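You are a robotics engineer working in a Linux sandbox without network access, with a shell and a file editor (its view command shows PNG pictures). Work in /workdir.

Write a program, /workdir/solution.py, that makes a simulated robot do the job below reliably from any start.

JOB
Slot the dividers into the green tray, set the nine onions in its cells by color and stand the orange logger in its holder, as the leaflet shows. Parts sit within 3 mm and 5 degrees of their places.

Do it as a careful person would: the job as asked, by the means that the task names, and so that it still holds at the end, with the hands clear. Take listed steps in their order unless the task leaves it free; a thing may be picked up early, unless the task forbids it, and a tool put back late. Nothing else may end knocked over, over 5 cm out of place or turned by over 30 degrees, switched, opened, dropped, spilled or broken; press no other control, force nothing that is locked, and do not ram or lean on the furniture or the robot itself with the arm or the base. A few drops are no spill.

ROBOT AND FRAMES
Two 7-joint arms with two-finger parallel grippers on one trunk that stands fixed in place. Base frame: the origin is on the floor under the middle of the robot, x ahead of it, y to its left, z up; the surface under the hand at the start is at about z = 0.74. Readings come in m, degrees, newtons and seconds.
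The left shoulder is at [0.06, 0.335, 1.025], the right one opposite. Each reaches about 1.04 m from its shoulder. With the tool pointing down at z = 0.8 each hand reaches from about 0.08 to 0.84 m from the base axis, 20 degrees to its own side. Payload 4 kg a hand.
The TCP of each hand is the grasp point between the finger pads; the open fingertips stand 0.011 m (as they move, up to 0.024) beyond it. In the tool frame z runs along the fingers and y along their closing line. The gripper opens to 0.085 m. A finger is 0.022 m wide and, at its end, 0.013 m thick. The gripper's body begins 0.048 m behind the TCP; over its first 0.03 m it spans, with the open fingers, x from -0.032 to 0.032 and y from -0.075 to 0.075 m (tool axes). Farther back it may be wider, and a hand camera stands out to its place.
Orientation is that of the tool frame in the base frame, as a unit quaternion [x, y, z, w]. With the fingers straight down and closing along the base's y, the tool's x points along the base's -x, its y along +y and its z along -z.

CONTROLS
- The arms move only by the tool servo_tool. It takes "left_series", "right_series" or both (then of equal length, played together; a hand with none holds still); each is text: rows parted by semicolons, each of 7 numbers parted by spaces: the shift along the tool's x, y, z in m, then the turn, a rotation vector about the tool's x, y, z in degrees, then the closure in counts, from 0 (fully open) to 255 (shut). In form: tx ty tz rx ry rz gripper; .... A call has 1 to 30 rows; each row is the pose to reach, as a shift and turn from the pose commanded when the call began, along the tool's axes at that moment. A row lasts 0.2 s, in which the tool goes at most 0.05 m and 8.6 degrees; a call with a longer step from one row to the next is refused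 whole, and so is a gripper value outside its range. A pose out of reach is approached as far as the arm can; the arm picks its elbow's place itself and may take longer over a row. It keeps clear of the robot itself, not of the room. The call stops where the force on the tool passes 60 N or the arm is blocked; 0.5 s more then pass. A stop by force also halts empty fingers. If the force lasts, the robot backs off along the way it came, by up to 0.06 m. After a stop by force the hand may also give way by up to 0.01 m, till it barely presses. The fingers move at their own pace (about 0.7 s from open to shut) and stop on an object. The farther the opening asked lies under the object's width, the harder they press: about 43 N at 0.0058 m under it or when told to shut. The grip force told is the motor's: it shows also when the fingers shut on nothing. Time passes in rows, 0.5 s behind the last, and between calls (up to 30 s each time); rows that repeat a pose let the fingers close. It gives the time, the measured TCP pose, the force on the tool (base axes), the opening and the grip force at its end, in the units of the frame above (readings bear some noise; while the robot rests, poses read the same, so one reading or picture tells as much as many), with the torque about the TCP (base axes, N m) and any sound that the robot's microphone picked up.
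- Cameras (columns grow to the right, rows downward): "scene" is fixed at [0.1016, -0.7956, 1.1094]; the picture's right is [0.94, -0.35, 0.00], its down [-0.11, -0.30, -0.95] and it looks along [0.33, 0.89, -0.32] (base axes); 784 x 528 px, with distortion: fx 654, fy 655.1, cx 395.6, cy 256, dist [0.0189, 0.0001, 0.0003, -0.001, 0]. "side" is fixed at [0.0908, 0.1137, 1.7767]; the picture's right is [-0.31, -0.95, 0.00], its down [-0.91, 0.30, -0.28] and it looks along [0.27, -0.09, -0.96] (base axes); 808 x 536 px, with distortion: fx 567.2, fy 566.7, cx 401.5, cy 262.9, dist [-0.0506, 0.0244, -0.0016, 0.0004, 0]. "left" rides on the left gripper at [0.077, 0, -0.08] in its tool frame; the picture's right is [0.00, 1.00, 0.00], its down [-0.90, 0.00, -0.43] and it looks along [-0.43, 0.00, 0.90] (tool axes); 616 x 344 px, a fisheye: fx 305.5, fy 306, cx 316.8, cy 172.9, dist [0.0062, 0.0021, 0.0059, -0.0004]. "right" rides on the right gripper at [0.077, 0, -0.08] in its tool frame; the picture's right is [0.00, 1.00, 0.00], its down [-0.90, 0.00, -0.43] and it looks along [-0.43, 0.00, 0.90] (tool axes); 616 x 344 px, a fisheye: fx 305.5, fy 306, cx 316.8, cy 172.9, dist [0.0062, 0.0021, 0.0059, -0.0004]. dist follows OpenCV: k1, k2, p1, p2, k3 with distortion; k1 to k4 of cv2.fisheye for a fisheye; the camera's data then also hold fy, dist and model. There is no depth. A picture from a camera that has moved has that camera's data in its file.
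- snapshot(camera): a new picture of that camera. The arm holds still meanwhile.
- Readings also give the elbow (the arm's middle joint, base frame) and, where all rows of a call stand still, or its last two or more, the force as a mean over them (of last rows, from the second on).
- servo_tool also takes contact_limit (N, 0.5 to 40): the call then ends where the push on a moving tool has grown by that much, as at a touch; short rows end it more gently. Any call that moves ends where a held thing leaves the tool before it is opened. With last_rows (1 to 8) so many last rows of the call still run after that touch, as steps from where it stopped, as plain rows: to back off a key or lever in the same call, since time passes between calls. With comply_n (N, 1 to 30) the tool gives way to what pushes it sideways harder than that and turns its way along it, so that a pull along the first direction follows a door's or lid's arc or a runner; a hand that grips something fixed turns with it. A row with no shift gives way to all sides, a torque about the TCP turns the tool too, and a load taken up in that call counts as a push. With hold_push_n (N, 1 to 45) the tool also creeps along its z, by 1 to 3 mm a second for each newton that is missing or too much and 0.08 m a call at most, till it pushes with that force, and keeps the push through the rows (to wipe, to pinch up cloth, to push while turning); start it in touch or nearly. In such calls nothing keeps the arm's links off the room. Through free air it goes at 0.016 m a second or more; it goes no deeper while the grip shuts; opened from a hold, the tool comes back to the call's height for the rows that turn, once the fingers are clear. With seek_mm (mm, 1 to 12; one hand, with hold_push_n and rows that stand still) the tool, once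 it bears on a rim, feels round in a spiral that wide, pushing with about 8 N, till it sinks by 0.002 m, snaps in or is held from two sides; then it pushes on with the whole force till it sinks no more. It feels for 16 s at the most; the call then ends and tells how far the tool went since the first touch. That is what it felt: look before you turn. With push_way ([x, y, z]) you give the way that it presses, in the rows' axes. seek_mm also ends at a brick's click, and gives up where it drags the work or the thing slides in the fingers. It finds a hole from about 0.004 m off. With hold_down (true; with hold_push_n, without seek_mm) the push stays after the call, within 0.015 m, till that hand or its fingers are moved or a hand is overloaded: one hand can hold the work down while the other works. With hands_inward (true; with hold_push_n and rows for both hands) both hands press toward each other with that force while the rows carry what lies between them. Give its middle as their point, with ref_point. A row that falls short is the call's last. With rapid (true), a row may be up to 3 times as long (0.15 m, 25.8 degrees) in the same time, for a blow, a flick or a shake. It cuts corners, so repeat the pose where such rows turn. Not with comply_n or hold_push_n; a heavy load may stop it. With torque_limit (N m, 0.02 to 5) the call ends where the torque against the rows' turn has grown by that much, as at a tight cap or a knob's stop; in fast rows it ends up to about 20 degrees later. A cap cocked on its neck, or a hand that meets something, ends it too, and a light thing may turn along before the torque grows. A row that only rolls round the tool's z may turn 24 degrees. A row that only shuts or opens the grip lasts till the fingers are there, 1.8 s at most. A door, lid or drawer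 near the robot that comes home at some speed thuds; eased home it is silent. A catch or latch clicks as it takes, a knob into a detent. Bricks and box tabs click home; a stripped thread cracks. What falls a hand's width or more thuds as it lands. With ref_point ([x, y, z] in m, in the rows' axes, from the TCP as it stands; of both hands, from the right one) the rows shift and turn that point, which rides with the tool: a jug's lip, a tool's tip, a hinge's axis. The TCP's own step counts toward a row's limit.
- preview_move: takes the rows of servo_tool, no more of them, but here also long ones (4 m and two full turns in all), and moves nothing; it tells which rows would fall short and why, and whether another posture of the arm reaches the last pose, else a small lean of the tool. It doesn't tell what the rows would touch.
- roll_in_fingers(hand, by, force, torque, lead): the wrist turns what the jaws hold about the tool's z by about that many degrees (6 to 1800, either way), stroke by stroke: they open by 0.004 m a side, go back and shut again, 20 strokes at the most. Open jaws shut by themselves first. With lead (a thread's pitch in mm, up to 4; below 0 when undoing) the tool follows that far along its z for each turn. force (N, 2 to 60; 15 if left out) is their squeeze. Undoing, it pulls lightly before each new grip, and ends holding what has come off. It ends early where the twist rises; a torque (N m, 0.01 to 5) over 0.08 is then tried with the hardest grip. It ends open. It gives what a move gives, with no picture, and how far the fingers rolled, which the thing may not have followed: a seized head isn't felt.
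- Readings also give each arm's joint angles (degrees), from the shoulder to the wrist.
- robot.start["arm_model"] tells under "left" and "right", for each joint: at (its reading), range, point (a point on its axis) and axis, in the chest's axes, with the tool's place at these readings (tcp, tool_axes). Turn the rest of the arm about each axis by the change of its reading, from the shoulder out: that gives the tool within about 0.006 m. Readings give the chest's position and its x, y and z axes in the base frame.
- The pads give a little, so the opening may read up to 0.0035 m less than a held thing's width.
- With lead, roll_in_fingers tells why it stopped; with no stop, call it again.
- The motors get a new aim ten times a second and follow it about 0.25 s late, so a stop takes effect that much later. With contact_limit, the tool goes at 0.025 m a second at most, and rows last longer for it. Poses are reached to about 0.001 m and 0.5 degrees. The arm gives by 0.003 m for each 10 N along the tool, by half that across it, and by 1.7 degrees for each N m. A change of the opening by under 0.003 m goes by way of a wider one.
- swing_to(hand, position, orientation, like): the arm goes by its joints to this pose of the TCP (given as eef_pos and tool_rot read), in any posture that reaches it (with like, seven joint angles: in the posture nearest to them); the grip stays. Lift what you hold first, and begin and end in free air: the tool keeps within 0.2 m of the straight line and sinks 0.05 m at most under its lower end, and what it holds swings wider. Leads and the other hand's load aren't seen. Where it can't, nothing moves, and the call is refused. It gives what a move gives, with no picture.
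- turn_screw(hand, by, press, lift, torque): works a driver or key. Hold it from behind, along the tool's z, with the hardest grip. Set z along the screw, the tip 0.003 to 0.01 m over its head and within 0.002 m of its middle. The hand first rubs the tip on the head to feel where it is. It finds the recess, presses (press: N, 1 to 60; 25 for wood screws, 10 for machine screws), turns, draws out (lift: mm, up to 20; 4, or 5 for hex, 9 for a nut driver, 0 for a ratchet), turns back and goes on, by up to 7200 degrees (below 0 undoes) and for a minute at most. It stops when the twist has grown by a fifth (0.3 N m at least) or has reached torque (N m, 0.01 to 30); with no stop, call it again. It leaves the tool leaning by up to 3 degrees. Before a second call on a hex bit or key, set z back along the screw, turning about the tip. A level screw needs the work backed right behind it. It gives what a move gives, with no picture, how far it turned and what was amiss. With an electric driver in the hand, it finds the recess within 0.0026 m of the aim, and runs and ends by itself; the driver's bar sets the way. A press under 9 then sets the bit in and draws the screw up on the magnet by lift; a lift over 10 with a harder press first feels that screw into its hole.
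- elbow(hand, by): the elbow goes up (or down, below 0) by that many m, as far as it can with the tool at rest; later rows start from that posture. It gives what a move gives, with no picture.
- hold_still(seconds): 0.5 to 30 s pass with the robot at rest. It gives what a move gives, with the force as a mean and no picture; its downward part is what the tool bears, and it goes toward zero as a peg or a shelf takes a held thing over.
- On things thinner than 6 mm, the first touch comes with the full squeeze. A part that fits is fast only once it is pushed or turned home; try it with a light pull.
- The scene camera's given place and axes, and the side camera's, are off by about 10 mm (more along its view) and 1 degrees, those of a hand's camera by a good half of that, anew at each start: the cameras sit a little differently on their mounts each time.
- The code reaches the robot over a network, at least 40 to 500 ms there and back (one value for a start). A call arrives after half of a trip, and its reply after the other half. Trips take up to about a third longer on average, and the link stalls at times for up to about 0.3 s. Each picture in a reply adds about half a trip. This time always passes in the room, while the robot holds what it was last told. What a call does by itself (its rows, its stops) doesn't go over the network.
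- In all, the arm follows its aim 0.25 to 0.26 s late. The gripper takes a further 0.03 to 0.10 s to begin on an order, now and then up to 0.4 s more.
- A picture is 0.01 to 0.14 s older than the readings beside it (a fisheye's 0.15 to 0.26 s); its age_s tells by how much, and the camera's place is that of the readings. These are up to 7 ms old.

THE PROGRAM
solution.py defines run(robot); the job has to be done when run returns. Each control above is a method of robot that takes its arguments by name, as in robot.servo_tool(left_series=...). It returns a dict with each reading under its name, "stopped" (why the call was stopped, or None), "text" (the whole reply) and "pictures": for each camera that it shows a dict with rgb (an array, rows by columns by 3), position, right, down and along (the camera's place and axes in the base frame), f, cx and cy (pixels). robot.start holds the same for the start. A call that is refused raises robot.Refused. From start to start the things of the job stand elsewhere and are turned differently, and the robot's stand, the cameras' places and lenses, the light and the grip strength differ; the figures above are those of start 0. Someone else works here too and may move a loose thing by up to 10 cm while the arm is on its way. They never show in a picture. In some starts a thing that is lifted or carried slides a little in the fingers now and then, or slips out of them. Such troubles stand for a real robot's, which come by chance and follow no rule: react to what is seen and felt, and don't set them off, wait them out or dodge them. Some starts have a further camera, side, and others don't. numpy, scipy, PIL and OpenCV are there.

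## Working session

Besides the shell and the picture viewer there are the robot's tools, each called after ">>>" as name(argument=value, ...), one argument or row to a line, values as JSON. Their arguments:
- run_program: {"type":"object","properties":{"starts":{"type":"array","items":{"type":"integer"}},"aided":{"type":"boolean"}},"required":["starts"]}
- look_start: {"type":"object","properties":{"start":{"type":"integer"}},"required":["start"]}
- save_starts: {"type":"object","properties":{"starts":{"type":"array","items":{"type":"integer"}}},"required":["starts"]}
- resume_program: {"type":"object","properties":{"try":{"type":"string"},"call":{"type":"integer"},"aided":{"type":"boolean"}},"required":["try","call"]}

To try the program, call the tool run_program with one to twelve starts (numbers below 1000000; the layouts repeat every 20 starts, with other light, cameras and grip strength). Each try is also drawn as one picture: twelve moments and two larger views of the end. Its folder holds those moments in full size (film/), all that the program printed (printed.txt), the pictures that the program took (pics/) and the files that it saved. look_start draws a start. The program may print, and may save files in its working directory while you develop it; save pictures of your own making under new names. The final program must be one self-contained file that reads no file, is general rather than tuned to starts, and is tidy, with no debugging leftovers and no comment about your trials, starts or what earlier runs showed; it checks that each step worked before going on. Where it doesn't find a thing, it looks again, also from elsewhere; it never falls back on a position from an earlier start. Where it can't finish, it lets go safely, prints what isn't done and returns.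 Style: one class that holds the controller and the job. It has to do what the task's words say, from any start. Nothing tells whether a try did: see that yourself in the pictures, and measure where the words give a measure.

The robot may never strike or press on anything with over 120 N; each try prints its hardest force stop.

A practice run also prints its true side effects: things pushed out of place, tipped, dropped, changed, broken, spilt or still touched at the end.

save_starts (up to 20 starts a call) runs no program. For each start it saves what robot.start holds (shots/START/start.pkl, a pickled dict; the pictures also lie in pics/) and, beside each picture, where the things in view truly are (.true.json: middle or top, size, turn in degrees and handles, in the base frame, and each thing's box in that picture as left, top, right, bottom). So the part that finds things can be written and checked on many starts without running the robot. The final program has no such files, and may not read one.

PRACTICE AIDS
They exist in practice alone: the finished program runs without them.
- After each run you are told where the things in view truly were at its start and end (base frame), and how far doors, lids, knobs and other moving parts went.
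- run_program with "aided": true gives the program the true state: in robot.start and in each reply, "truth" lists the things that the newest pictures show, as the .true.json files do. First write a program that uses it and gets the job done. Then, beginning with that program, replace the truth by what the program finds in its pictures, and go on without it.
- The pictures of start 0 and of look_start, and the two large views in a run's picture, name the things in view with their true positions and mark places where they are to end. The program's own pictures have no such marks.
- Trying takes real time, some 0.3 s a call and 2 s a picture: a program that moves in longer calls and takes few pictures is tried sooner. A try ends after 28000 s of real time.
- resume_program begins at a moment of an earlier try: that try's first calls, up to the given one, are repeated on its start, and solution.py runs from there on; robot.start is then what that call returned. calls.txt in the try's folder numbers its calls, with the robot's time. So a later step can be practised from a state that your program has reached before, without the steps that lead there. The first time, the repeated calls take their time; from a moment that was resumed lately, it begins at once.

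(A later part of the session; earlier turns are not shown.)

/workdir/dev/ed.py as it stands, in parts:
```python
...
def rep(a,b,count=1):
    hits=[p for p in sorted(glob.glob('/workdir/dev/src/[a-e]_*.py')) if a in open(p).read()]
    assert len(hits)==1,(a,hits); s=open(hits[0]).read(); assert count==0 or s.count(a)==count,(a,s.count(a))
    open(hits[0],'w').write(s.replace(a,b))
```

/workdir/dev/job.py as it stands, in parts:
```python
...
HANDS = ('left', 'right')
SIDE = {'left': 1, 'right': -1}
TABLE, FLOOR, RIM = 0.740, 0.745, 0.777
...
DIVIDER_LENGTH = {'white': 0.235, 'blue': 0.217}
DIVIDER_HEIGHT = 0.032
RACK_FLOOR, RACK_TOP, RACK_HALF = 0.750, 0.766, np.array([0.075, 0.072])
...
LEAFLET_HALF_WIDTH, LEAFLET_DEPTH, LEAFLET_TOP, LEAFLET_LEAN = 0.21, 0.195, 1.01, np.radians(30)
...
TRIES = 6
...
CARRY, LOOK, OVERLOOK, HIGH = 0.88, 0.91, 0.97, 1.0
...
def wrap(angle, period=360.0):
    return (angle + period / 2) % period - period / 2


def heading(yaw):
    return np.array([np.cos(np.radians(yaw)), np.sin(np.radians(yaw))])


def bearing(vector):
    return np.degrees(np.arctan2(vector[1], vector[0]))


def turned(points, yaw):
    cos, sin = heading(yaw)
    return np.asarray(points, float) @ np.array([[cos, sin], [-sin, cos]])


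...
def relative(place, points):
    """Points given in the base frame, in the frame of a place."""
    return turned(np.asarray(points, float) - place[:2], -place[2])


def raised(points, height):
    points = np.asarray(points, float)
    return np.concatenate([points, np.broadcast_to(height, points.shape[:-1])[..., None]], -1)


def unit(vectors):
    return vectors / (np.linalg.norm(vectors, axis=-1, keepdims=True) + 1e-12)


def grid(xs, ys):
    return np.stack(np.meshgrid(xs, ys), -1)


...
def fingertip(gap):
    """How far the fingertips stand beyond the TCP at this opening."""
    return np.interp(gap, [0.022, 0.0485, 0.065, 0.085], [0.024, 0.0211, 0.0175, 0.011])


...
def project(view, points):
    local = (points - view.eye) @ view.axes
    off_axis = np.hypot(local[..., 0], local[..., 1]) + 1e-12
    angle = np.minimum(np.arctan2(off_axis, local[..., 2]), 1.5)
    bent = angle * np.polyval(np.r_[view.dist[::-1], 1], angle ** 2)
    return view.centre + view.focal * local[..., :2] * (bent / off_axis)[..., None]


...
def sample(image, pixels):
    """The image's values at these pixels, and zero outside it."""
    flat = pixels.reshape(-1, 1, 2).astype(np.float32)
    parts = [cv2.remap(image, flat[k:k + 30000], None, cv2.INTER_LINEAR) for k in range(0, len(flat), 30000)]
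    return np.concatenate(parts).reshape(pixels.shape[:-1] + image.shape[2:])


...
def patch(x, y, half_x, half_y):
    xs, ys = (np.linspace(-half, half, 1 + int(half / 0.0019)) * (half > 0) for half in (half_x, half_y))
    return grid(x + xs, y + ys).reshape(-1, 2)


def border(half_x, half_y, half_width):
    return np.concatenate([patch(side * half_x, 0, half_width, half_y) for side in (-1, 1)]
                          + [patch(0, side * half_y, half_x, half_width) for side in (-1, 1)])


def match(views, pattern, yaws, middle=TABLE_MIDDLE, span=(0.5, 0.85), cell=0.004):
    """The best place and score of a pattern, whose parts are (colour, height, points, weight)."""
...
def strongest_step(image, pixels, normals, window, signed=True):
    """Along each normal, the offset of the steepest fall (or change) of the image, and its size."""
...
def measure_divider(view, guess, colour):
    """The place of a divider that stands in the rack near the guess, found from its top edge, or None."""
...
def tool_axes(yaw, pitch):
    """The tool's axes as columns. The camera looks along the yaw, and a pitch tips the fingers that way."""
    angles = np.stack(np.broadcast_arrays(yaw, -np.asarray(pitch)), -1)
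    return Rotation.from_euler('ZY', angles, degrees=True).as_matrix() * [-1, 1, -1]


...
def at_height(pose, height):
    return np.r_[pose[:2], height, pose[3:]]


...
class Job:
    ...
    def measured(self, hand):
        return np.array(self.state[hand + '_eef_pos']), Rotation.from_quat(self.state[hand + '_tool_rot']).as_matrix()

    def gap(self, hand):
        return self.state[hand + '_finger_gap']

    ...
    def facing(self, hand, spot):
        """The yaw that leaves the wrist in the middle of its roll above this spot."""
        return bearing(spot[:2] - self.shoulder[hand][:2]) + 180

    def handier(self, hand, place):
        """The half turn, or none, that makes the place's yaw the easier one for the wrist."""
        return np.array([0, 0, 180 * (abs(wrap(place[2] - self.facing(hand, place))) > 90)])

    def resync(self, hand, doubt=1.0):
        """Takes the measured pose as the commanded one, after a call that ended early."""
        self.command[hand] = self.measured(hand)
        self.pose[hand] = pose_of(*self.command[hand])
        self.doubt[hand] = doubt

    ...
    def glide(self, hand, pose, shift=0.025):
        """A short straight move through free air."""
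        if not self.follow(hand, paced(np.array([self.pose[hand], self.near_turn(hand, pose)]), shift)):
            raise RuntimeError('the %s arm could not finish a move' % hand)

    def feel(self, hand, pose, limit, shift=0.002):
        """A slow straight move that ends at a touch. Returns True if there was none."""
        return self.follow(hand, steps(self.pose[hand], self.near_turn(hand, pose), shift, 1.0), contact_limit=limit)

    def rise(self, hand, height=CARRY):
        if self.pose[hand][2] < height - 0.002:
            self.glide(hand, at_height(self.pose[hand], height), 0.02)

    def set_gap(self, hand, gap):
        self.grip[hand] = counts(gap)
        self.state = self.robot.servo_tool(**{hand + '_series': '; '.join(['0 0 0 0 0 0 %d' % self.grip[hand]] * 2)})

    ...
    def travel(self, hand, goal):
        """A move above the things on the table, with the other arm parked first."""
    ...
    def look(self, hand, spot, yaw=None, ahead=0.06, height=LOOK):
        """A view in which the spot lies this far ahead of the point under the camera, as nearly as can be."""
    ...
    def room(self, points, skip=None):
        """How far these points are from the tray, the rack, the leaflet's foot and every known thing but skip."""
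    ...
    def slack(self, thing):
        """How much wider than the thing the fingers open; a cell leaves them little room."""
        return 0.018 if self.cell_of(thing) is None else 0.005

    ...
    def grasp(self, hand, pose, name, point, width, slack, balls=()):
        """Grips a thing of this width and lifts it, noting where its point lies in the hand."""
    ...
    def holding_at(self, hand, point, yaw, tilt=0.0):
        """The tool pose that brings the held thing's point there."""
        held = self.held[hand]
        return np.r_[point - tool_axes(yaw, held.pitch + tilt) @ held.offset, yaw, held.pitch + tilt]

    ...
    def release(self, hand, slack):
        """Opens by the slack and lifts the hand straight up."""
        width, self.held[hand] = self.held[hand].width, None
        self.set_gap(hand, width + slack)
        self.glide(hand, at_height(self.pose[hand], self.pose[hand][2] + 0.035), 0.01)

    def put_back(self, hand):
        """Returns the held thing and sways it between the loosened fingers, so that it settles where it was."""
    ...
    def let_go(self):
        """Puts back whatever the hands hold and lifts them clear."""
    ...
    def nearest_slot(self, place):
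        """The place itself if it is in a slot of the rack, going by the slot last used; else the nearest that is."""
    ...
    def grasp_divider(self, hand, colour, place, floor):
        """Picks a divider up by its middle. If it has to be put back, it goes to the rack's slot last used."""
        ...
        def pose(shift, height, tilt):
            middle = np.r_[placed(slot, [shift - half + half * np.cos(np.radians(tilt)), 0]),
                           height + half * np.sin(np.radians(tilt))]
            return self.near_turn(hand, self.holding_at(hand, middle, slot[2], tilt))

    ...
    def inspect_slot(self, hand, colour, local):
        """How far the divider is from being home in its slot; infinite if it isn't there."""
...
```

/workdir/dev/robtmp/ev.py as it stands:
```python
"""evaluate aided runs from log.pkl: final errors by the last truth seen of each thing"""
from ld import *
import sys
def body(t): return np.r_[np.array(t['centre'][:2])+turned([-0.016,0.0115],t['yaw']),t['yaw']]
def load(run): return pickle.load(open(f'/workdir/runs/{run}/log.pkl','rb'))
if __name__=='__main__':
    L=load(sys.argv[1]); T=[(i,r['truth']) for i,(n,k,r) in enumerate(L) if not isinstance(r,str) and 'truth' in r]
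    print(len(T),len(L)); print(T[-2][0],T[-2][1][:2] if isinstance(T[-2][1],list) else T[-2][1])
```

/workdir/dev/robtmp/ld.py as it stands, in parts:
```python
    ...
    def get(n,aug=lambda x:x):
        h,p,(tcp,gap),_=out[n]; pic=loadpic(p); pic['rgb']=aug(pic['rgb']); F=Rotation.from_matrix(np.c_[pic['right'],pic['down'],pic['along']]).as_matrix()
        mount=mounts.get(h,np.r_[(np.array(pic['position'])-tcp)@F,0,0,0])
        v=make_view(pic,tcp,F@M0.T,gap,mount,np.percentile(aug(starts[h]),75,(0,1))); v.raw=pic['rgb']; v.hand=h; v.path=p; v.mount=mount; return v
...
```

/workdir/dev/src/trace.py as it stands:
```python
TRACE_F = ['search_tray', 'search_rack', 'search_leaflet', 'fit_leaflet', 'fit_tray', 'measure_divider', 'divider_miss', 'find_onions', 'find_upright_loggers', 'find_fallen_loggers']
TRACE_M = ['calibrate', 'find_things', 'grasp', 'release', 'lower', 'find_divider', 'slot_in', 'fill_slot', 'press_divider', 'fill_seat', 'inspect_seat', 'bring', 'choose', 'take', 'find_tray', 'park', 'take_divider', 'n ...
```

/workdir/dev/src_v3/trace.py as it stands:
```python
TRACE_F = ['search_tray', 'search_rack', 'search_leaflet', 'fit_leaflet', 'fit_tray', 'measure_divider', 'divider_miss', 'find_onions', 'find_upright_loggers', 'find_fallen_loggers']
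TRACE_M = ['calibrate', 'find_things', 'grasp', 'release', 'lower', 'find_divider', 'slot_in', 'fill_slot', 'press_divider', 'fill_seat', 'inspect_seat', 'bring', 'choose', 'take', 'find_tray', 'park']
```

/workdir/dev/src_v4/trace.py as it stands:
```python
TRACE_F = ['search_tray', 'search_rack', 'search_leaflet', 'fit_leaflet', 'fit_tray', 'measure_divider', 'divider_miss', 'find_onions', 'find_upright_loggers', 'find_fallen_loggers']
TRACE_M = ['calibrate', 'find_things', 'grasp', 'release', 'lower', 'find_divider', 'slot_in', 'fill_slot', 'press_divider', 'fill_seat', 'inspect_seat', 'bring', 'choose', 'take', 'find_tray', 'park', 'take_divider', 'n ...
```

View /workdir/view/a.png

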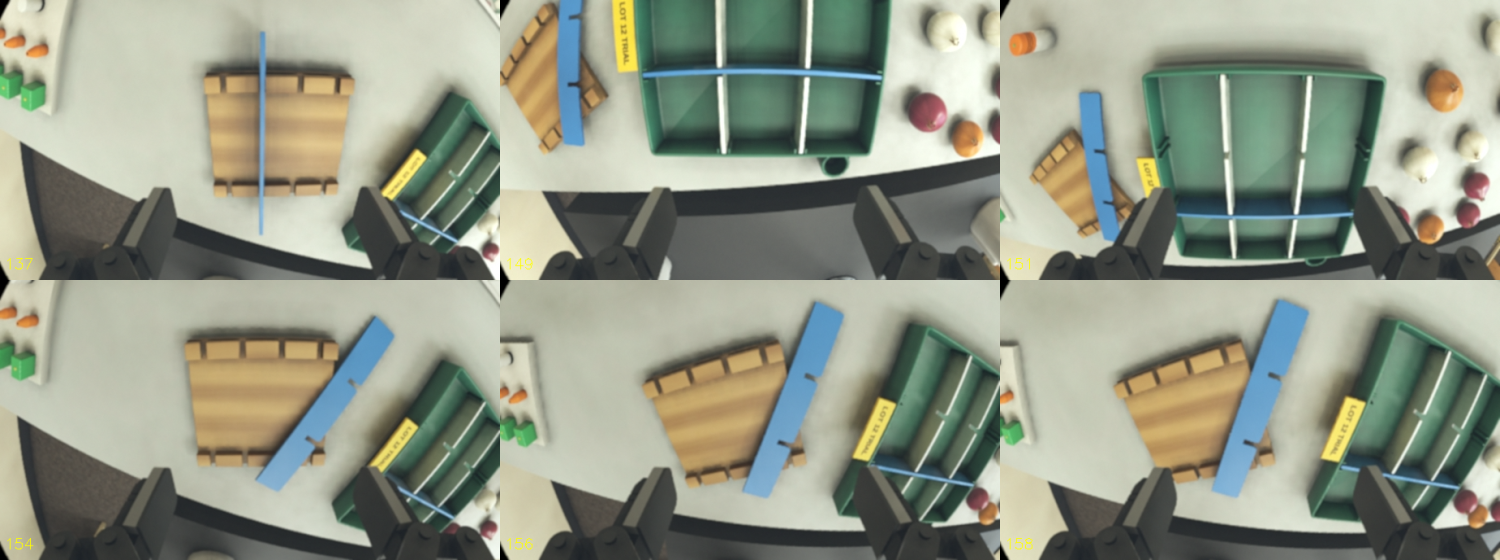

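```bash
cd /workdir/dev; cat > e10.py <<'EOF'
from ed import rep
rep('''DIVIDER_HEIGHT = 0.032
''','''DIVIDER_HEIGHT, DIVIDER_THICKNESS = 0.032, 0.004
# How far the notches are from a divider's middle, and whether they open up or down.
NOTCH_OFFSET, NOTCH_WAY = {'white': 0.040, 'blue': 0.037}, {'white': 1, 'blue': -1}
''')
rep('''CAMERA_BEHIND = 0.077
''','''CAMERA_BEHIND = 0.077
# Where the left hand holds a fallen divider's middle for the right hand to turn it.
TURNING_POINT = np.array([0.42, 0.22, 0.92])
''')
rep('''    """1 where the picture has this colour, else 0; for 'light', its brightness."""
    if colour == 'light':
        return view.light
''','''    """1 where the picture has this colour, else 0; for 'light' its brightness, for 'edge' its contrast."""
    if colour == 'light':
        return view.light
    if colour == 'edge':
        smooth = cv2.GaussianBlur(view.rgb, (0, 0), 1.2)
        return np.tanh(np.linalg.norm(cv2.morphologyEx(smooth, cv2.MORPH_GRADIENT, np.ones((3, 3))), axis=-1) / 0.15)
''')
rep('''def ball_rim(view, centres, radius, count):
''','''def search_fallen_divider(view, colour):
    """The middle, yaw and pitch of what looks most like a divider lying flat, and its score."""
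    half_x, half_y, found = DIVIDER_LENGTH[colour] / 2, DIVIDER_HEIGHT / 2, []
    face = patch(0, 0, half_x - 0.008, half_y - 0.007)
    for height in np.array([TABLE, RACK_TOP, RIM]) + DIVIDER_THICKNESS:
        pattern = [(colour, height, face, 1.0), ('edge', height, face, -1.0),
                   ('edge', height, border(half_x, half_y, 0), 1.0)]
        place, score = match([view], pattern, np.arange(0, 180, 2), view.eye[:2], (0.36, 0.36), 0.002)
        found.append((np.r_[place[:2], height, place[2], 0], score))
    return max(found, key=lambda option: option[1])


def fit_fallen_divider(views, guess, colour):
    """The pose of a lying divider's upper face and the side (1 for left) that its top edge is on, or None."""
    def on_face(values, points):
        scaled = points * [DIVIDER_LENGTH[colour] / 2, values[5]]
        return values[:3] + scaled @ tool_axes(*values[3:5])[:, :2].T

    def misfits(values):
        return np.concatenate([((project(view, on_face(values, outline)) - found) * normals).sum(1)[good]
                               for view, found, normals, good in edges])

    outline = np.concatenate([grid(np.linspace(-0.9, 0.9, 20), [-1, 1]).reshape(-1, 2),
                              grid([-1, 1], np.linspace(-0.5, 0.5, 4)).reshape(-1, 2)])
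    outward, values = np.trunc(outline), np.r_[guess, DIVIDER_HEIGHT / 2]
    for window in (10, 6, 3, 2):
        edges = []
        for view in views:
            pixels = project(view, on_face(values, outline))
            normals = unit(project(view, on_face(values, outline + 0.01 * outward)) - pixels)
            offsets, size = strongest_step(view.rgb, pixels, normals, window, signed=False)
            found = pixels + offsets[:, None] * normals
            edges.append((view, found, normals, (sample(view.usable, found) > 0.99) & (size > 0.01)))
        fit = least_squares(lambda v: np.r_[misfits(v), v[4] / 20, (v[5] - DIVIDER_HEIGHT / 2) / 0.001], values,
                            loss='cauchy', f_scale=0.7, x_scale=[0.001, 0.001, 0.001, 0.5, 0.5, 0.001])
        values = fit.x
    along = (NOTCH_OFFSET[colour] + np.arange(-0.012, 0.0121, 0.001)) / DIVIDER_LENGTH[colour] * 2
    strips = np.array([[raised(end * along[:, None], side * 0.55) for end in (-1, 1)] for side in (-1, 1)])
    shades = sample(views[0].rgb, project(views[0], on_face(values, strips)))
    notches = np.linalg.norm(shades - np.median(shades, 2, keepdims=True), axis=-1).max(2).min(1)
    if (abs(fit.fun) < 1.2).sum() < 0.7 * len(outline) * len(views) or notches.max() < 0.05 + 2 * notches.min():
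        return None
    return SimpleNamespace(pose=values[:5], top=(-1, 1)[notches.argmax()] * NOTCH_WAY[colour])


def ball_rim(view, centres, radius, count):
''')
rep("RACK_FLOOR, RACK_TOP, RACK_HALF = 0.750, 0.766,","RACK_FLOOR, RACK_TOP, RACK_HALF = 0.750, 0.760,")
rep("[LEAFLET_HALF_WIDTH, LEAFLET_DEPTH / 2], spots), RACK_TOP)]","[LEAFLET_HALF_WIDTH, LEAFLET_DEPTH / 2], spots), RIM)]")
rep('''        self.active = 'left'
''','''        self.active, self.astray = 'left', False
''')
rep('''    def leaflet_gap(self, hand, poses):
''','''    def roll(self, hand, angle, back=0.0):
        """Draws a level hand back and rolls it about its fingers to this angle from having the camera on top."""
        axes = self.measured(hand)[1]
        turn = angle - bearing([axes[2, 0], -axes[2, 1]])
        rows = [(-back * min(k / 3, 1), turn * max(k - 3, 0) / 8, self.grip[hand]) for k in range(1, 12)]
        self.state = self.robot.servo_tool(**{hand + '_series': '; '.join('0 0 %.6f 0 0 %.6f %d' % r for r in rows)})
        self.resync(hand)

    def leaflet_gap(self, hand, poses):
''')
rep('''        """Grips a thing of this width and lifts it, noting where its point lies in the hand."""
        self.set_gap(hand, width + slack)
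        self.travel(hand, at_height(pose, CARRY))
''','''        """Grips a thing of this width, noting where its point lies in the hand."""
        self.set_gap(hand, width + slack)
        self.travel(hand, at_height(pose, max(CARRY, pose[2] + 0.04)))
''')
rep('''        self.glide(hand, at_height(pose, pose[2] + 0.03), 0.01)
        self.rise(hand)
''','''
    def lift(self, hand):
        self.glide(hand, at_height(self.pose[hand], self.pose[hand][2] + 0.03), 0.01)
        self.rise(hand)
''')
rep('''2 * thing.radius, self.slack(thing))
''','''2 * thing.radius, self.slack(thing))
        self.lift(pick.hand)
''')
rep('''        """Picks a divider up by its middle. If it has''','''        """Grips an upright divider by its middle. If it has''')
rep('''np.r_[place[:2], floor], 0.004, 0.016,
                   [(end * DIVIDER_LENGTH[colour], 0, 0.02, 0.02) for end in (-0.5, 0.5)])
''','''np.r_[place[:2], floor], DIVIDER_THICKNESS, 0.016,
                   divider_ends(colour))
''')
rep('''def hand_for(spot):
''','''def divider_ends(colour):
    """The ends of a held divider, as balls in the tool's axes."""
    return [(end * DIVIDER_LENGTH[colour], 0, 0.02, 0.02) for end in (-0.5, 0.5)]


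def hand_for(spot):
''')
rep('''            self.rack_slot = self.nearest_slot(place)
            self.grasp_divider(hand, colour, place, RACK_FLOOR)
''','''            self.rack_slot, self.astray = self.nearest_slot(place), True
            self.grasp_divider(hand, colour, place, RACK_FLOOR)
            self.lift(hand)
''')
rep('''    def slot_in(self, hand, slot, half):
''','''    def find_fallen_divider(self, hand, colour):
        """The divider last taken, if it doesn't stand in the rack but lies somewhere from there to the tray."""
        slot, half = self.rack_slot, DIVIDER_LENGTH[colour] / 2
        self.set_gap(hand, 0.085)
        if measure_divider(self.look(hand, slot, slot[2], half + 0.005), slot, colour) is not None:
            return None
        for part, turn in ((0, 0), (0.4, 0), (0.8, 0), (-0.4, 0), (0.2, 60), (0.6, -60)):
            spot = slot[:2] + part * (self.tray - slot)[:2]
            view = self.look(hand, spot, self.facing(hand, spot) + turn, 0.12, OVERLOOK)
            guess, score = search_fallen_divider(view, colour)
            if score > 1.2:
                guess[3] += self.handier(hand, guess[[0, 1, 3]])[2]
                views = [self.look(hand, guess, guess[3], ahead, height)
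                         for ahead, height in ((half + 0.01, LOOK), (half - 0.01, OVERLOOK))]
                fallen = fit_fallen_divider(views, guess, colour)
                if fallen:
                    return fallen
        return None

    def drag_clear(self, hand, face):
        """Draws a lying divider aside with the fingertips, to where they will have more room beside it."""
        def freedom(way):
            spot = face[:3] + 0.035 * way[:3]
            return min(self.room(spot), 0) - 0.1 * abs(relative(self.rack_slot, spot[:2])[1])

        way = max((np.r_[turned([0, side], face[3]), 0, 0, 0] for side in (-1, 1)), key=freedom)
        self.rise(hand)
        self.set_gap(hand, 0)
        touch = np.r_[face[:2], face[2] + fingertip(0), face[3], 0] + 0.004 * way
        self.travel(hand, at_height(touch, CARRY))
        self.glide(hand, at_height(touch, touch[2] + 0.04))
        self.feel(hand, at_height(touch, touch[2] - 0.01), 2)
        self.feel(hand, at_height(self.pose[hand], self.pose[hand][2] - 0.001), 10)
        self.feel(hand, self.pose[hand] + 0.018 * way, 10)
        self.rise(hand)

    def turn_upright(self, hand, colour, top):
        """The other hand takes the flat divider by its end and rolls it upright, and this hand grips it anew."""
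        other, yaw = HANDS[hand == 'left'], -90 * SIDE[hand]
        middle, across = TURNING_POINT * [1, SIDE[hand], 1], raised(heading(yaw), 0)
        self.set_gap(other, 0.06)
        self.travel(other, np.r_[middle + DIVIDER_LENGTH[colour] / 2 * across, yaw, -90])
        self.active = hand
        try:
            self.travel(hand, self.holding_at(hand, middle - 0.07 * across, yaw, -self.held[hand].pitch))
            arrived = self.feel(hand, self.holding_at(hand, middle, yaw, -self.held[hand].pitch), 5, 0.004)
            self.set_gap(other, 0)
            if not arrived or self.gap(other) < DIVIDER_HEIGHT / 2:
                raise RuntimeError('the %s hand did not get hold of the divider' % other)
            self.release(hand, 0.02)
            self.roll(other, -90 * top)
            self.grasp_divider(hand, colour, np.r_[middle[:2], yaw], middle[2] - DIVIDER_HEIGHT / 2)
        finally:
            self.set_gap(other, 0.06)
            self.roll(other, 0, 0.09)
            self.active = other

    def retrieve_divider(self, hand, colour):
        """Stands the divider last taken in the rack again if it has fallen over."""
        for _ in range(TRIES):
            fallen = self.find_fallen_divider(hand, colour)
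            if fallen is None:
                return
            face = fallen.pose
            fingers = tool_axes(*face[3:])[:, 2]
            tips = face[:3] + min(0.006, face[2] - TABLE - 0.0005 - 0.011 * abs(np.radians(face[4]))) * fingers
            try:
                self.grasp(hand, np.r_[tips - fingertip(DIVIDER_HEIGHT) * fingers, face[3:]], colour + ' divider',
                           face[:3] + DIVIDER_THICKNESS / 2 * fingers, DIVIDER_HEIGHT, 0.01, divider_ends(colour))
            except RuntimeError:
                self.let_go()
                self.drag_clear(hand, face)
                continue
            self.lift(hand)
            self.turn_upright(hand, colour, fallen.top)
            self.put_back(hand)
        raise RuntimeError('the fallen %s divider could not be stood up' % colour)

    def slot_in(self, hand, slot, half):
''')
rep('''        miss = self.inspect_slot(hand, colour, local)
        if np.isinf(miss):
''','''        if self.astray and self.rack_slot is not None:
            self.retrieve_divider(hand, colour)
        miss = self.inspect_slot(hand, colour, local)
        if np.isinf(miss):
''')
rep('''                raise RuntimeError('a %s divider is not home in its slot' % colour)
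''','''                raise RuntimeError('a %s divider is not home in its slot' % colour)
        self.astray = False
''')
EOF
python3 e10.py; sed -i "s/'put_back'/'put_back', 'retrieve_divider', 'find_fallen_divider', 'drag_clear', 'turn_upright', 'roll'/; s/'measure_divider'/'measure_divider', 'search_fallen_divider', 'fit_fallen_divider'/" src/trace.py; cat src/[a-e]_*.py > job.py; awk 'length>120' job.py
cat > t46.py <<'EOF'
"""flat divider search on recorded rack views"""
from ev import *
import time
for run in sys.argv[1:]:
    run=os.path.basename(run); out,get=views(run); L=load(run); seen=set()
    for n in out:
        if 'search_rack' not in out[n][3]: continue
        T=[t for t in L[n][2]['truth'] if 'divider' in t['name'] and t['tilt']>40]; key=(tuple(tuple(t['centre']) for t in T),round(out[n][2][0][2],2))
        if key in seen or (not T and key[1]<0.96 and seen): continue
        seen.add(key); v=get(n)
        for c in ('white','blue'):
            t0=time.time(); g,s=search_fallen_divider(v,c); f=fit_fallen_divider([v],g,c); t=[t for t in T if c in t['name']]
            print(run[-3:],n,c,key[1],'score %.2f'%s,'truth' if t else '-',*([np.round((g[:3]-t[0]['centre'])*1e3),round(wrap(g[3]-t[0]['yaw'],180))] if t else []),'fit',*([np.round((f.pose[:3]-t[0]['centre'])*1e3,1),f.pose[3:].round(1),f.top] if f and t else [bool(f)]),'%.1fs'%(time.time()-t0))
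EOF
OMP_NUM_THREADS=1 python3 t46.py ../runs/027_start70[1-4] ../runs/029_start707 ../runs/028_start702
```

```text
701 41 white 0.91 score 1.42 - fit False 8.9s
701 41 blue 0.91 score 0.70 - fit False 6.6s
701 90 white 0.91 score 1.80 truth [-1. -0.  2.] 0 fit [-0.9 -0.4  1.2] [17.8  0.1] -1 7.5s
701 90 blue 0.91 score 0.82 - fit True 7.8s
701 94 white 0.94 score 1.86 truth [0. 1. 2.] 0 fit [-0.5  0.1  1.9] [17.9  0.2] -1 8.4s
701 94 blue 0.94 score 0.82 - fit True 7.0s
701 98 white 0.97 score 1.86 truth [1. 1. 2.] 0 fit [-0.5  0.2  2.4] [17.9  0.6] -1 8.9s
701 98 blue 0.97 score 0.82 - fit True 7.7s
701 241 white 0.91 score 1.77 truth [2. 1. 2.] 0 fit [1.4 1.1 3.6] [17.8  0.2] -1 8.2s
701 241 blue 0.91 score 1.72 truth [ 1. -0.  2.] 0 fit [-0.3 -0.4  2.4] [13.8  0.3] 1 7.8s
701 245 white 0.94 score 1.86 truth [1. 0. 2.] 0 fit [-0.3 -0.   2.5] [18.   0.6] -1 8.0s
701 245 blue 0.94 score 1.80 truth [ 0. -1.  2.] 0 fit [-0.5 -0.3  0.2] [13.9 -0.9] 1 7.2s
701 249 white 0.97 score 1.85 truth [1. 1. 2.] 0 fit [-0.1 -0.1  2. ] [17.8  0. ] -1 7.7s
701 249 blue 0.97 score 1.80 truth [ 0. -0.  2.] 0 fit [-0.6 -0.3  1.3] [13.9 -0.3] 1 6.2s
702 41 white 0.91 score 1.43 - fit False 8.6s
702 41 blue 0.91 score 0.53 - fit False 7.6s
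702 184 white 0.97 score 1.43 - fit False 8.7s
702 184 blue 0.97 score 0.63 - fit False 6.5s
702 390 white 0.91 score 1.42 - fit False 7.1s
702 390 blue 0.91 score 1.80 truth [-1. -0.  2.] 0 fit [-0.9 -0.2  0.8] [39.9 -0.4] -1 6.9s
702 394 white 0.94 score 1.44 - fit False 7.7s
702 394 blue 0.94 score 1.77 truth [-1.  1.  2.] 0 fit [-0.6 -0.4  1.9] [39.9  0.2] -1 8.2s
702 398 white 0.97 score 1.43 - fit False 8.6s
702 398 blue 0.97 score 1.81 truth [0. 0. 2.] 0 fit [-0.4 -0.1  1.8] [39.9  0.4] -1 8.4s
703 41 white 0.91 score 1.43 - fit False 10.8s
703 41 blue 0.91 score 0.57 - fit False 10.6s
703 90 white 0.91 score 1.83 truth [-1.  1.  2.] 0 fit [ 4.5 -1.5  7.2] [155.7   0.2] 1 11.5s
703 90 blue 0.91 score 0.82 - fit True 9.1s
703 94 white 0.94 score 1.83 truth [-2.  0.  2.] 0 fit [ 3.1 -1.4  6.7] [155.7   0.2] 1 8.6s
703 94 blue 0.94 score 0.83 - fit True 8.6s
703 98 white 0.97 score 1.84 truth [-1. -0.  2.] 0 fit [-0.4 -0.4  2.2] [155.7  -0. ] 1 8.3s
703 98 blue 0.97 score 0.82 - fit True 7.2s
704 41 white 0.91 score 1.42 - fit False 8.6s
704 41 blue 0.91 score 0.67 - fit False 7.1s
704 115 white 0.97 score 1.43 - fit False 8.8s
704 115 blue 0.97 score 0.43 - fit False 7.6s
704 203 white 0.91 score 1.45 - fit False 8.6s
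704 203 blue 0.91 score 1.80 truth [1. 0. 2.] 0 fit [-0.3 -0.2  1.4] [17.6 -0.1] -1 7.3s
704 207 white 0.94 score 1.45 - fit False 8.1s
704 207 blue 0.94 score 1.79 truth [-1. -1.  2.] 0 fit [-0.1 -0.3  1.8] [17.7  0.2] -1 8.1s
704 211 white 0.97 score 1.46 - fit False 9.2s
704 211 blue 0.97 score 1.79 truth [-1. -0.  2.] 0 fit [-0.3 -0.   2.8] [17.7  0.7] -1 7.5s
707 37 white 0.91 score 1.40 - fit False 8.3s
707 37 blue 0.91 score 0.55 - fit False 7.6s
707 91 white 0.91 score 1.70 truth [-0.  1.  2.] 0 fit [-1.2  5.1 19. ] [5.8 8.4] 1 8.1s
707 91 blue 0.91 score 0.72 - fit True 7.5s
702 37 white 0.91 score 1.44 - fit False 8.3s
702 37 blue 0.91 score 0.53 - fit False 7.5s
702 185 white 0.91 score 1.78 truth [0. 1. 2.] 1 fit [-0.4  0.6  3. ] [35.4  0.9] -1 8.8s
702 185 blue 0.91 score 0.78 - fit True 7.8s
702 189 white 0.94 score 1.79 truth [1. 1. 2.] 1 fit [-0.3  0.6  2.3] [35.2  0.2] -1 9.1s
702 189 blue 0.94 score 0.79 - fit True 7.9s
702 193 white 0.97 score 1.80 truth [0. 0. 2.] 1 fit [-0.3  0.9  2.7] [35.3  0.7] -1 11.4s
702 193 blue 0.97 score 0.80 - fit True 8.5s
```

```bash
cd /workdir/dev; ls; wc -l src/*.py; cat mk.sh; cat src/a_head.py
```

```text
base.py
chk.py
col.py
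e1.py
e10.py
e2.py
e3.py
e4.py
e5.py
e6.py
e7.py
e8.py
e9.py
ed.py
end21.txt
end22.txt
ev.py
ev2.py
fin.py
fit1.py
fit2.py
fit3.py
geo.py
job.py
job_v3.py
job_v4.py
ld.py
lf.py
m1.py
m2.py
m3.py
m4.py
mk.sh
mont.py
nt.py
o1.txt
o2.txt
off.py
onions.pkl
rob.py
robtmp
src
src_v1
src_v2
src_v3
src_v4
t1.py
t10.py
t11.py
t12.py
t13.py
t14.py
t15.py
t16.py
t17.py
t18.py
t19.py
t2.py
t20.py
t21.py
t22.py
t23.py
t24.py
t25.py
t26.py
t27.py
t28.py
t29.py
t3.py
t30.py
t31.py
t32.py
t33.py
t34.py
t35.py
t36.py
t37.py
t38.py
t39.py
t4.py
t40.py
t41.py
t42.py
t43.py
t44.py
t45.py
t46.py
t5.py
t6.py
t7.py
t8.py
t9.py
tr.py
unused.py
x1.py
x2.py
x3.py
x4.py
x5.py
x6.py
x_eef_R.pkl
x_eef_chroma.pkl
x_given_R.pkl
x_given_chroma.pkl
x_mix_R.pkl
x_mix_chroma.pkl
  150 src/a_head.py
  484 src/b_vision.py
   61 src/c_geom.py
  276 src/d_robot.py
  521 src/e_job.py
   67 src/harness.py
    2 src/trace.py
 1561 total
cd /workdir/dev; cat src/[a-e]_*.py > job.py
if [ "$1" = final ]; then cp job.py ../solution.py; else cat job.py src/trace.py $1 src/harness.py > ../solution.py; fi
python3 -m py_compile ../solution.py
"""Slots the dividers into the green tray, sets the onions in its cells and stands the logger in its cup.

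Lengths are in metres and angles in degrees. A place is (x, y, yaw) on the table; a tool pose is
(x, y, z, yaw, pitch), with the fingers straight down at pitch 0. In the tray's frame the label
is at -y and the cup at +x.
"""
import itertools
from types import SimpleNamespace

import cv2
import numpy as np
from scipy.ndimage import gaussian_filter1d
from scipy.optimize import least_squares, minimize
from scipy.spatial import ConvexHull
from scipy.spatial.transform import Rotation

HANDS = ('left', 'right')
SIDE = {'left': 1, 'right': -1}

TABLE, FLOOR, RIM = 0.740, 0.745, 0.777
TABLE_MIDDLE, WORK_HALF_WIDTH = np.array([0.50, 0.0]), 0.62
TRAY_HALF = np.array([0.1217, 0.1127])
CELL_PITCH = np.array([0.080, 0.074])
CUP, CUP_RADIUS = np.array([0.138, 0.079]), 0.016
LABEL, LABEL_HALF = np.array([0.0, -0.124, 0.0]), np.array([0.036, 0.012])
DIVIDER_LENGTH = {'white': 0.235, 'blue': 0.217}
DIVIDER_HEIGHT, DIVIDER_THICKNESS = 0.032, 0.004
# How far the notches are from a divider's middle, and whether they open up or down.
NOTCH_OFFSET, NOTCH_WAY = {'white': 0.040, 'blue': 0.037}, {'white': 1, 'blue': -1}
RACK_FLOOR, RACK_TOP, RACK_HALF = 0.750, 0.760, np.array([0.075, 0.072])
RACK_PITCH = 0.036
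RACK_SLOTS = RACK_PITCH * (np.arange(4) - 1.5)
RACK_COMBS = ((-0.065, 0.0), (0.065, 0.0))
ONION_RADIUS, ONION_WAIST, ONION_HEIGHT = 0.0238, 0.0195, 0.050
LOGGER_RADIUS, LOGGER_HEIGHT, CAP_HEIGHT = 0.012, 0.058, 0.026
LEAFLET_HALF_WIDTH, LEAFLET_DEPTH, LEAFLET_TOP, LEAFLET_LEAN = 0.21, 0.195, 1.01, np.radians(30)
# The trays printed on the leaflet: across it, up its slope, half their width and half their height.
LEAFLET_ICONS = ([(x, slope, 0.034, 0.024) for x in (-0.133, 0.0, 0.133) for slope in (0.135, 0.223)]
                 + [(-0.168, 0.040, 0.030, 0.024), (0.0, 0.055, 0.042, 0.029), (0.131, 0.055, 0.034, 0.031)])

# How far an onion may seem off its place when it has just been set, and at the last look.
ONION_TOLERANCES = (0.002, 0.0026)
# The slots and the cup hold their things closer than these can be measured.
DIVIDER_TOLERANCE, LOGGER_TOLERANCE = 0.004, 0.006
# How far a divider that is home may feel off the height of the rim.
FELT_TOLERANCE = 0.002
TRIES = 6
NUDGES = np.array([(0, 0), (0.002, 0), (-0.002, 0), (0, 0.002), (0, -0.002)])
UP = np.array([0.0, 0.0, 1.0])

WRIST = 0.31
CARRY, LOOK, OVERLOOK, HIGH = 0.88, 0.91, 0.97, 1.0
CAMERA_BEHIND = 0.077
# Where the left hand holds a fallen divider's middle for the right hand to turn it.
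TURNING_POINT = np.array([0.42, 0.22, 0.92])
ROW_SHIFT, ROW_TURN = 0.045, 8.0
SEARCH_SPOTS = [np.array([x, y]) for x in (0.30, 0.50, 0.72) for y in (-0.5, -0.3, -0.1, 0.1, 0.3, 0.5)]
STOPOVER_COST = 12
YAWS, PITCHES, RIGHTING_PITCH = np.arange(0, 360, 10), (0, -10, 10, -20, 18), 20
# The yaws in the tray's frame that put the fingers in the corners of a cell.
DIAGONALS = np.array([49, 131, 229, 311])
# The hand and wrist as balls: x, y, z in the tool's axes, and radius.
HAND_BALLS = np.array([(0, 0.03, 0.005, 0.025), (0, -0.03, 0.005, 0.025), (0, 0.045, -0.05, 0.04),
                       (0, -0.045, -0.05, 0.04), (0.08, 0, -0.09, 0.04), (0.04, 0, -0.17, 0.06),
                       (0, 0, -0.12, 0.055), (0, 0, -0.21, 0.055), (0, 0, -0.30, 0.06)])
# How far a half open hand stays within these balls.
HALF_OPEN_GAIN = 0.014
# The corners of the gripper's body, the camera and the wrist that come nearest to the table.
HAND_CORNERS = np.array([(x, y, -0.048) for x in (-0.032, 0.032) for y in (-0.075, -0.025, 0.025, 0.075)]
                        + [(0.105, y, -0.06) for y in (-0.025, 0.025)]
                        + [(-0.05, y, z) for y in (-0.03, 0.03) for z in (-0.09, -0.13, -0.17, -0.21)])

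# The leaflet's steps, with places in the tray: the dividers, the onions from the back row on, the logger.
SLOTS = [('white', (0.0, 0.037, 0.0)), ('white', (0.0, -0.037, 0.0)),
         ('blue', (0.040, 0.0, 90.0)), ('blue', (-0.040, 0.0, 90.0))]
ROWS = (('brown', 'white', 'red'), ('white', 'red', 'brown'), ('red', 'brown', 'white'))
SEATS = [(colour + ' onion', tuple(CELL_PITCH * (1 - column, 1 - row)))
         for row, colours in enumerate(ROWS) for column, colour in enumerate(colours)] + [('logger', tuple(CUP))]

# Hue, its tolerance and the least saturation, in pictures balanced on the table's grey.
COLOURS = {'green': (168, 30, 0.14), 'print': (160, 45, 0.07), 'yellow': (78, 16, 0.40),
           'blue': (225, 35, 0.20), 'red': (-12, 20, 0.25), 'brown': (50, 26, 0.20),
           'orange': (42, 28, 0.25), 'wood': (22, 25, 0.09)}


def wrap(angle, period=360.0):
    return (angle + period / 2) % period - period / 2


def heading(yaw):
    return np.array([np.cos(np.radians(yaw)), np.sin(np.radians(yaw))])


def bearing(vector):
    return np.degrees(np.arctan2(vector[1], vector[0]))


def turned(points, yaw):
    cos, sin = heading(yaw)
    return np.asarray(points, float) @ np.array([[cos, sin], [-sin, cos]])


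def placed(place, points):
    """Points given in the frame of a place, in the base frame."""
    return turned(points, place[2]) + place[:2]


def nested(place, inner):
    """A place given in the frame of another, in the base frame."""
    return np.r_[placed(place, inner[:2]), place[2] + inner[2]]


def relative(place, points):
    """Points given in the base frame, in the frame of a place."""
    return turned(np.asarray(points, float) - place[:2], -place[2])


def raised(points, height):
    points = np.asarray(points, float)
    return np.concatenate([points, np.broadcast_to(height, points.shape[:-1])[..., None]], -1)


def unit(vectors):
    return vectors / (np.linalg.norm(vectors, axis=-1, keepdims=True) + 1e-12)


def grid(xs, ys):
    return np.stack(np.meshgrid(xs, ys), -1)


def distance(a, b):
    return np.linalg.norm(np.asarray(a)[..., :2] - np.asarray(b)[..., :2], axis=-1)


def thing_at(name, spot, level, radius=None, lying=None):
    """An onion or the logger, with the point to grip it by; lying is the way a fallen logger's cap points."""
    if name == 'logger':
        usual, waist, height, beyond = LOGGER_RADIUS, LOGGER_HEIGHT - CAP_HEIGHT / 2, LOGGER_HEIGHT, 0.019
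    else:
        usual, waist, height, beyond = ONION_RADIUS, ONION_WAIST, ONION_HEIGHT, 0.014
    radius = radius or usual
    grip = np.r_[spot, level + (waist if lying is None else radius)]
    return SimpleNamespace(name=name, spot=grip[:2], level=level, radius=radius, lying=lying, grip=grip,
                           beyond=beyond, top=level + height, reach=radius if lying is None else waist)


def fingertip(gap):
    """How far the fingertips stand beyond the TCP at this opening."""
    return np.interp(gap, [0.022, 0.0485, 0.065, 0.085], [0.024, 0.0211, 0.0175, 0.011])
```

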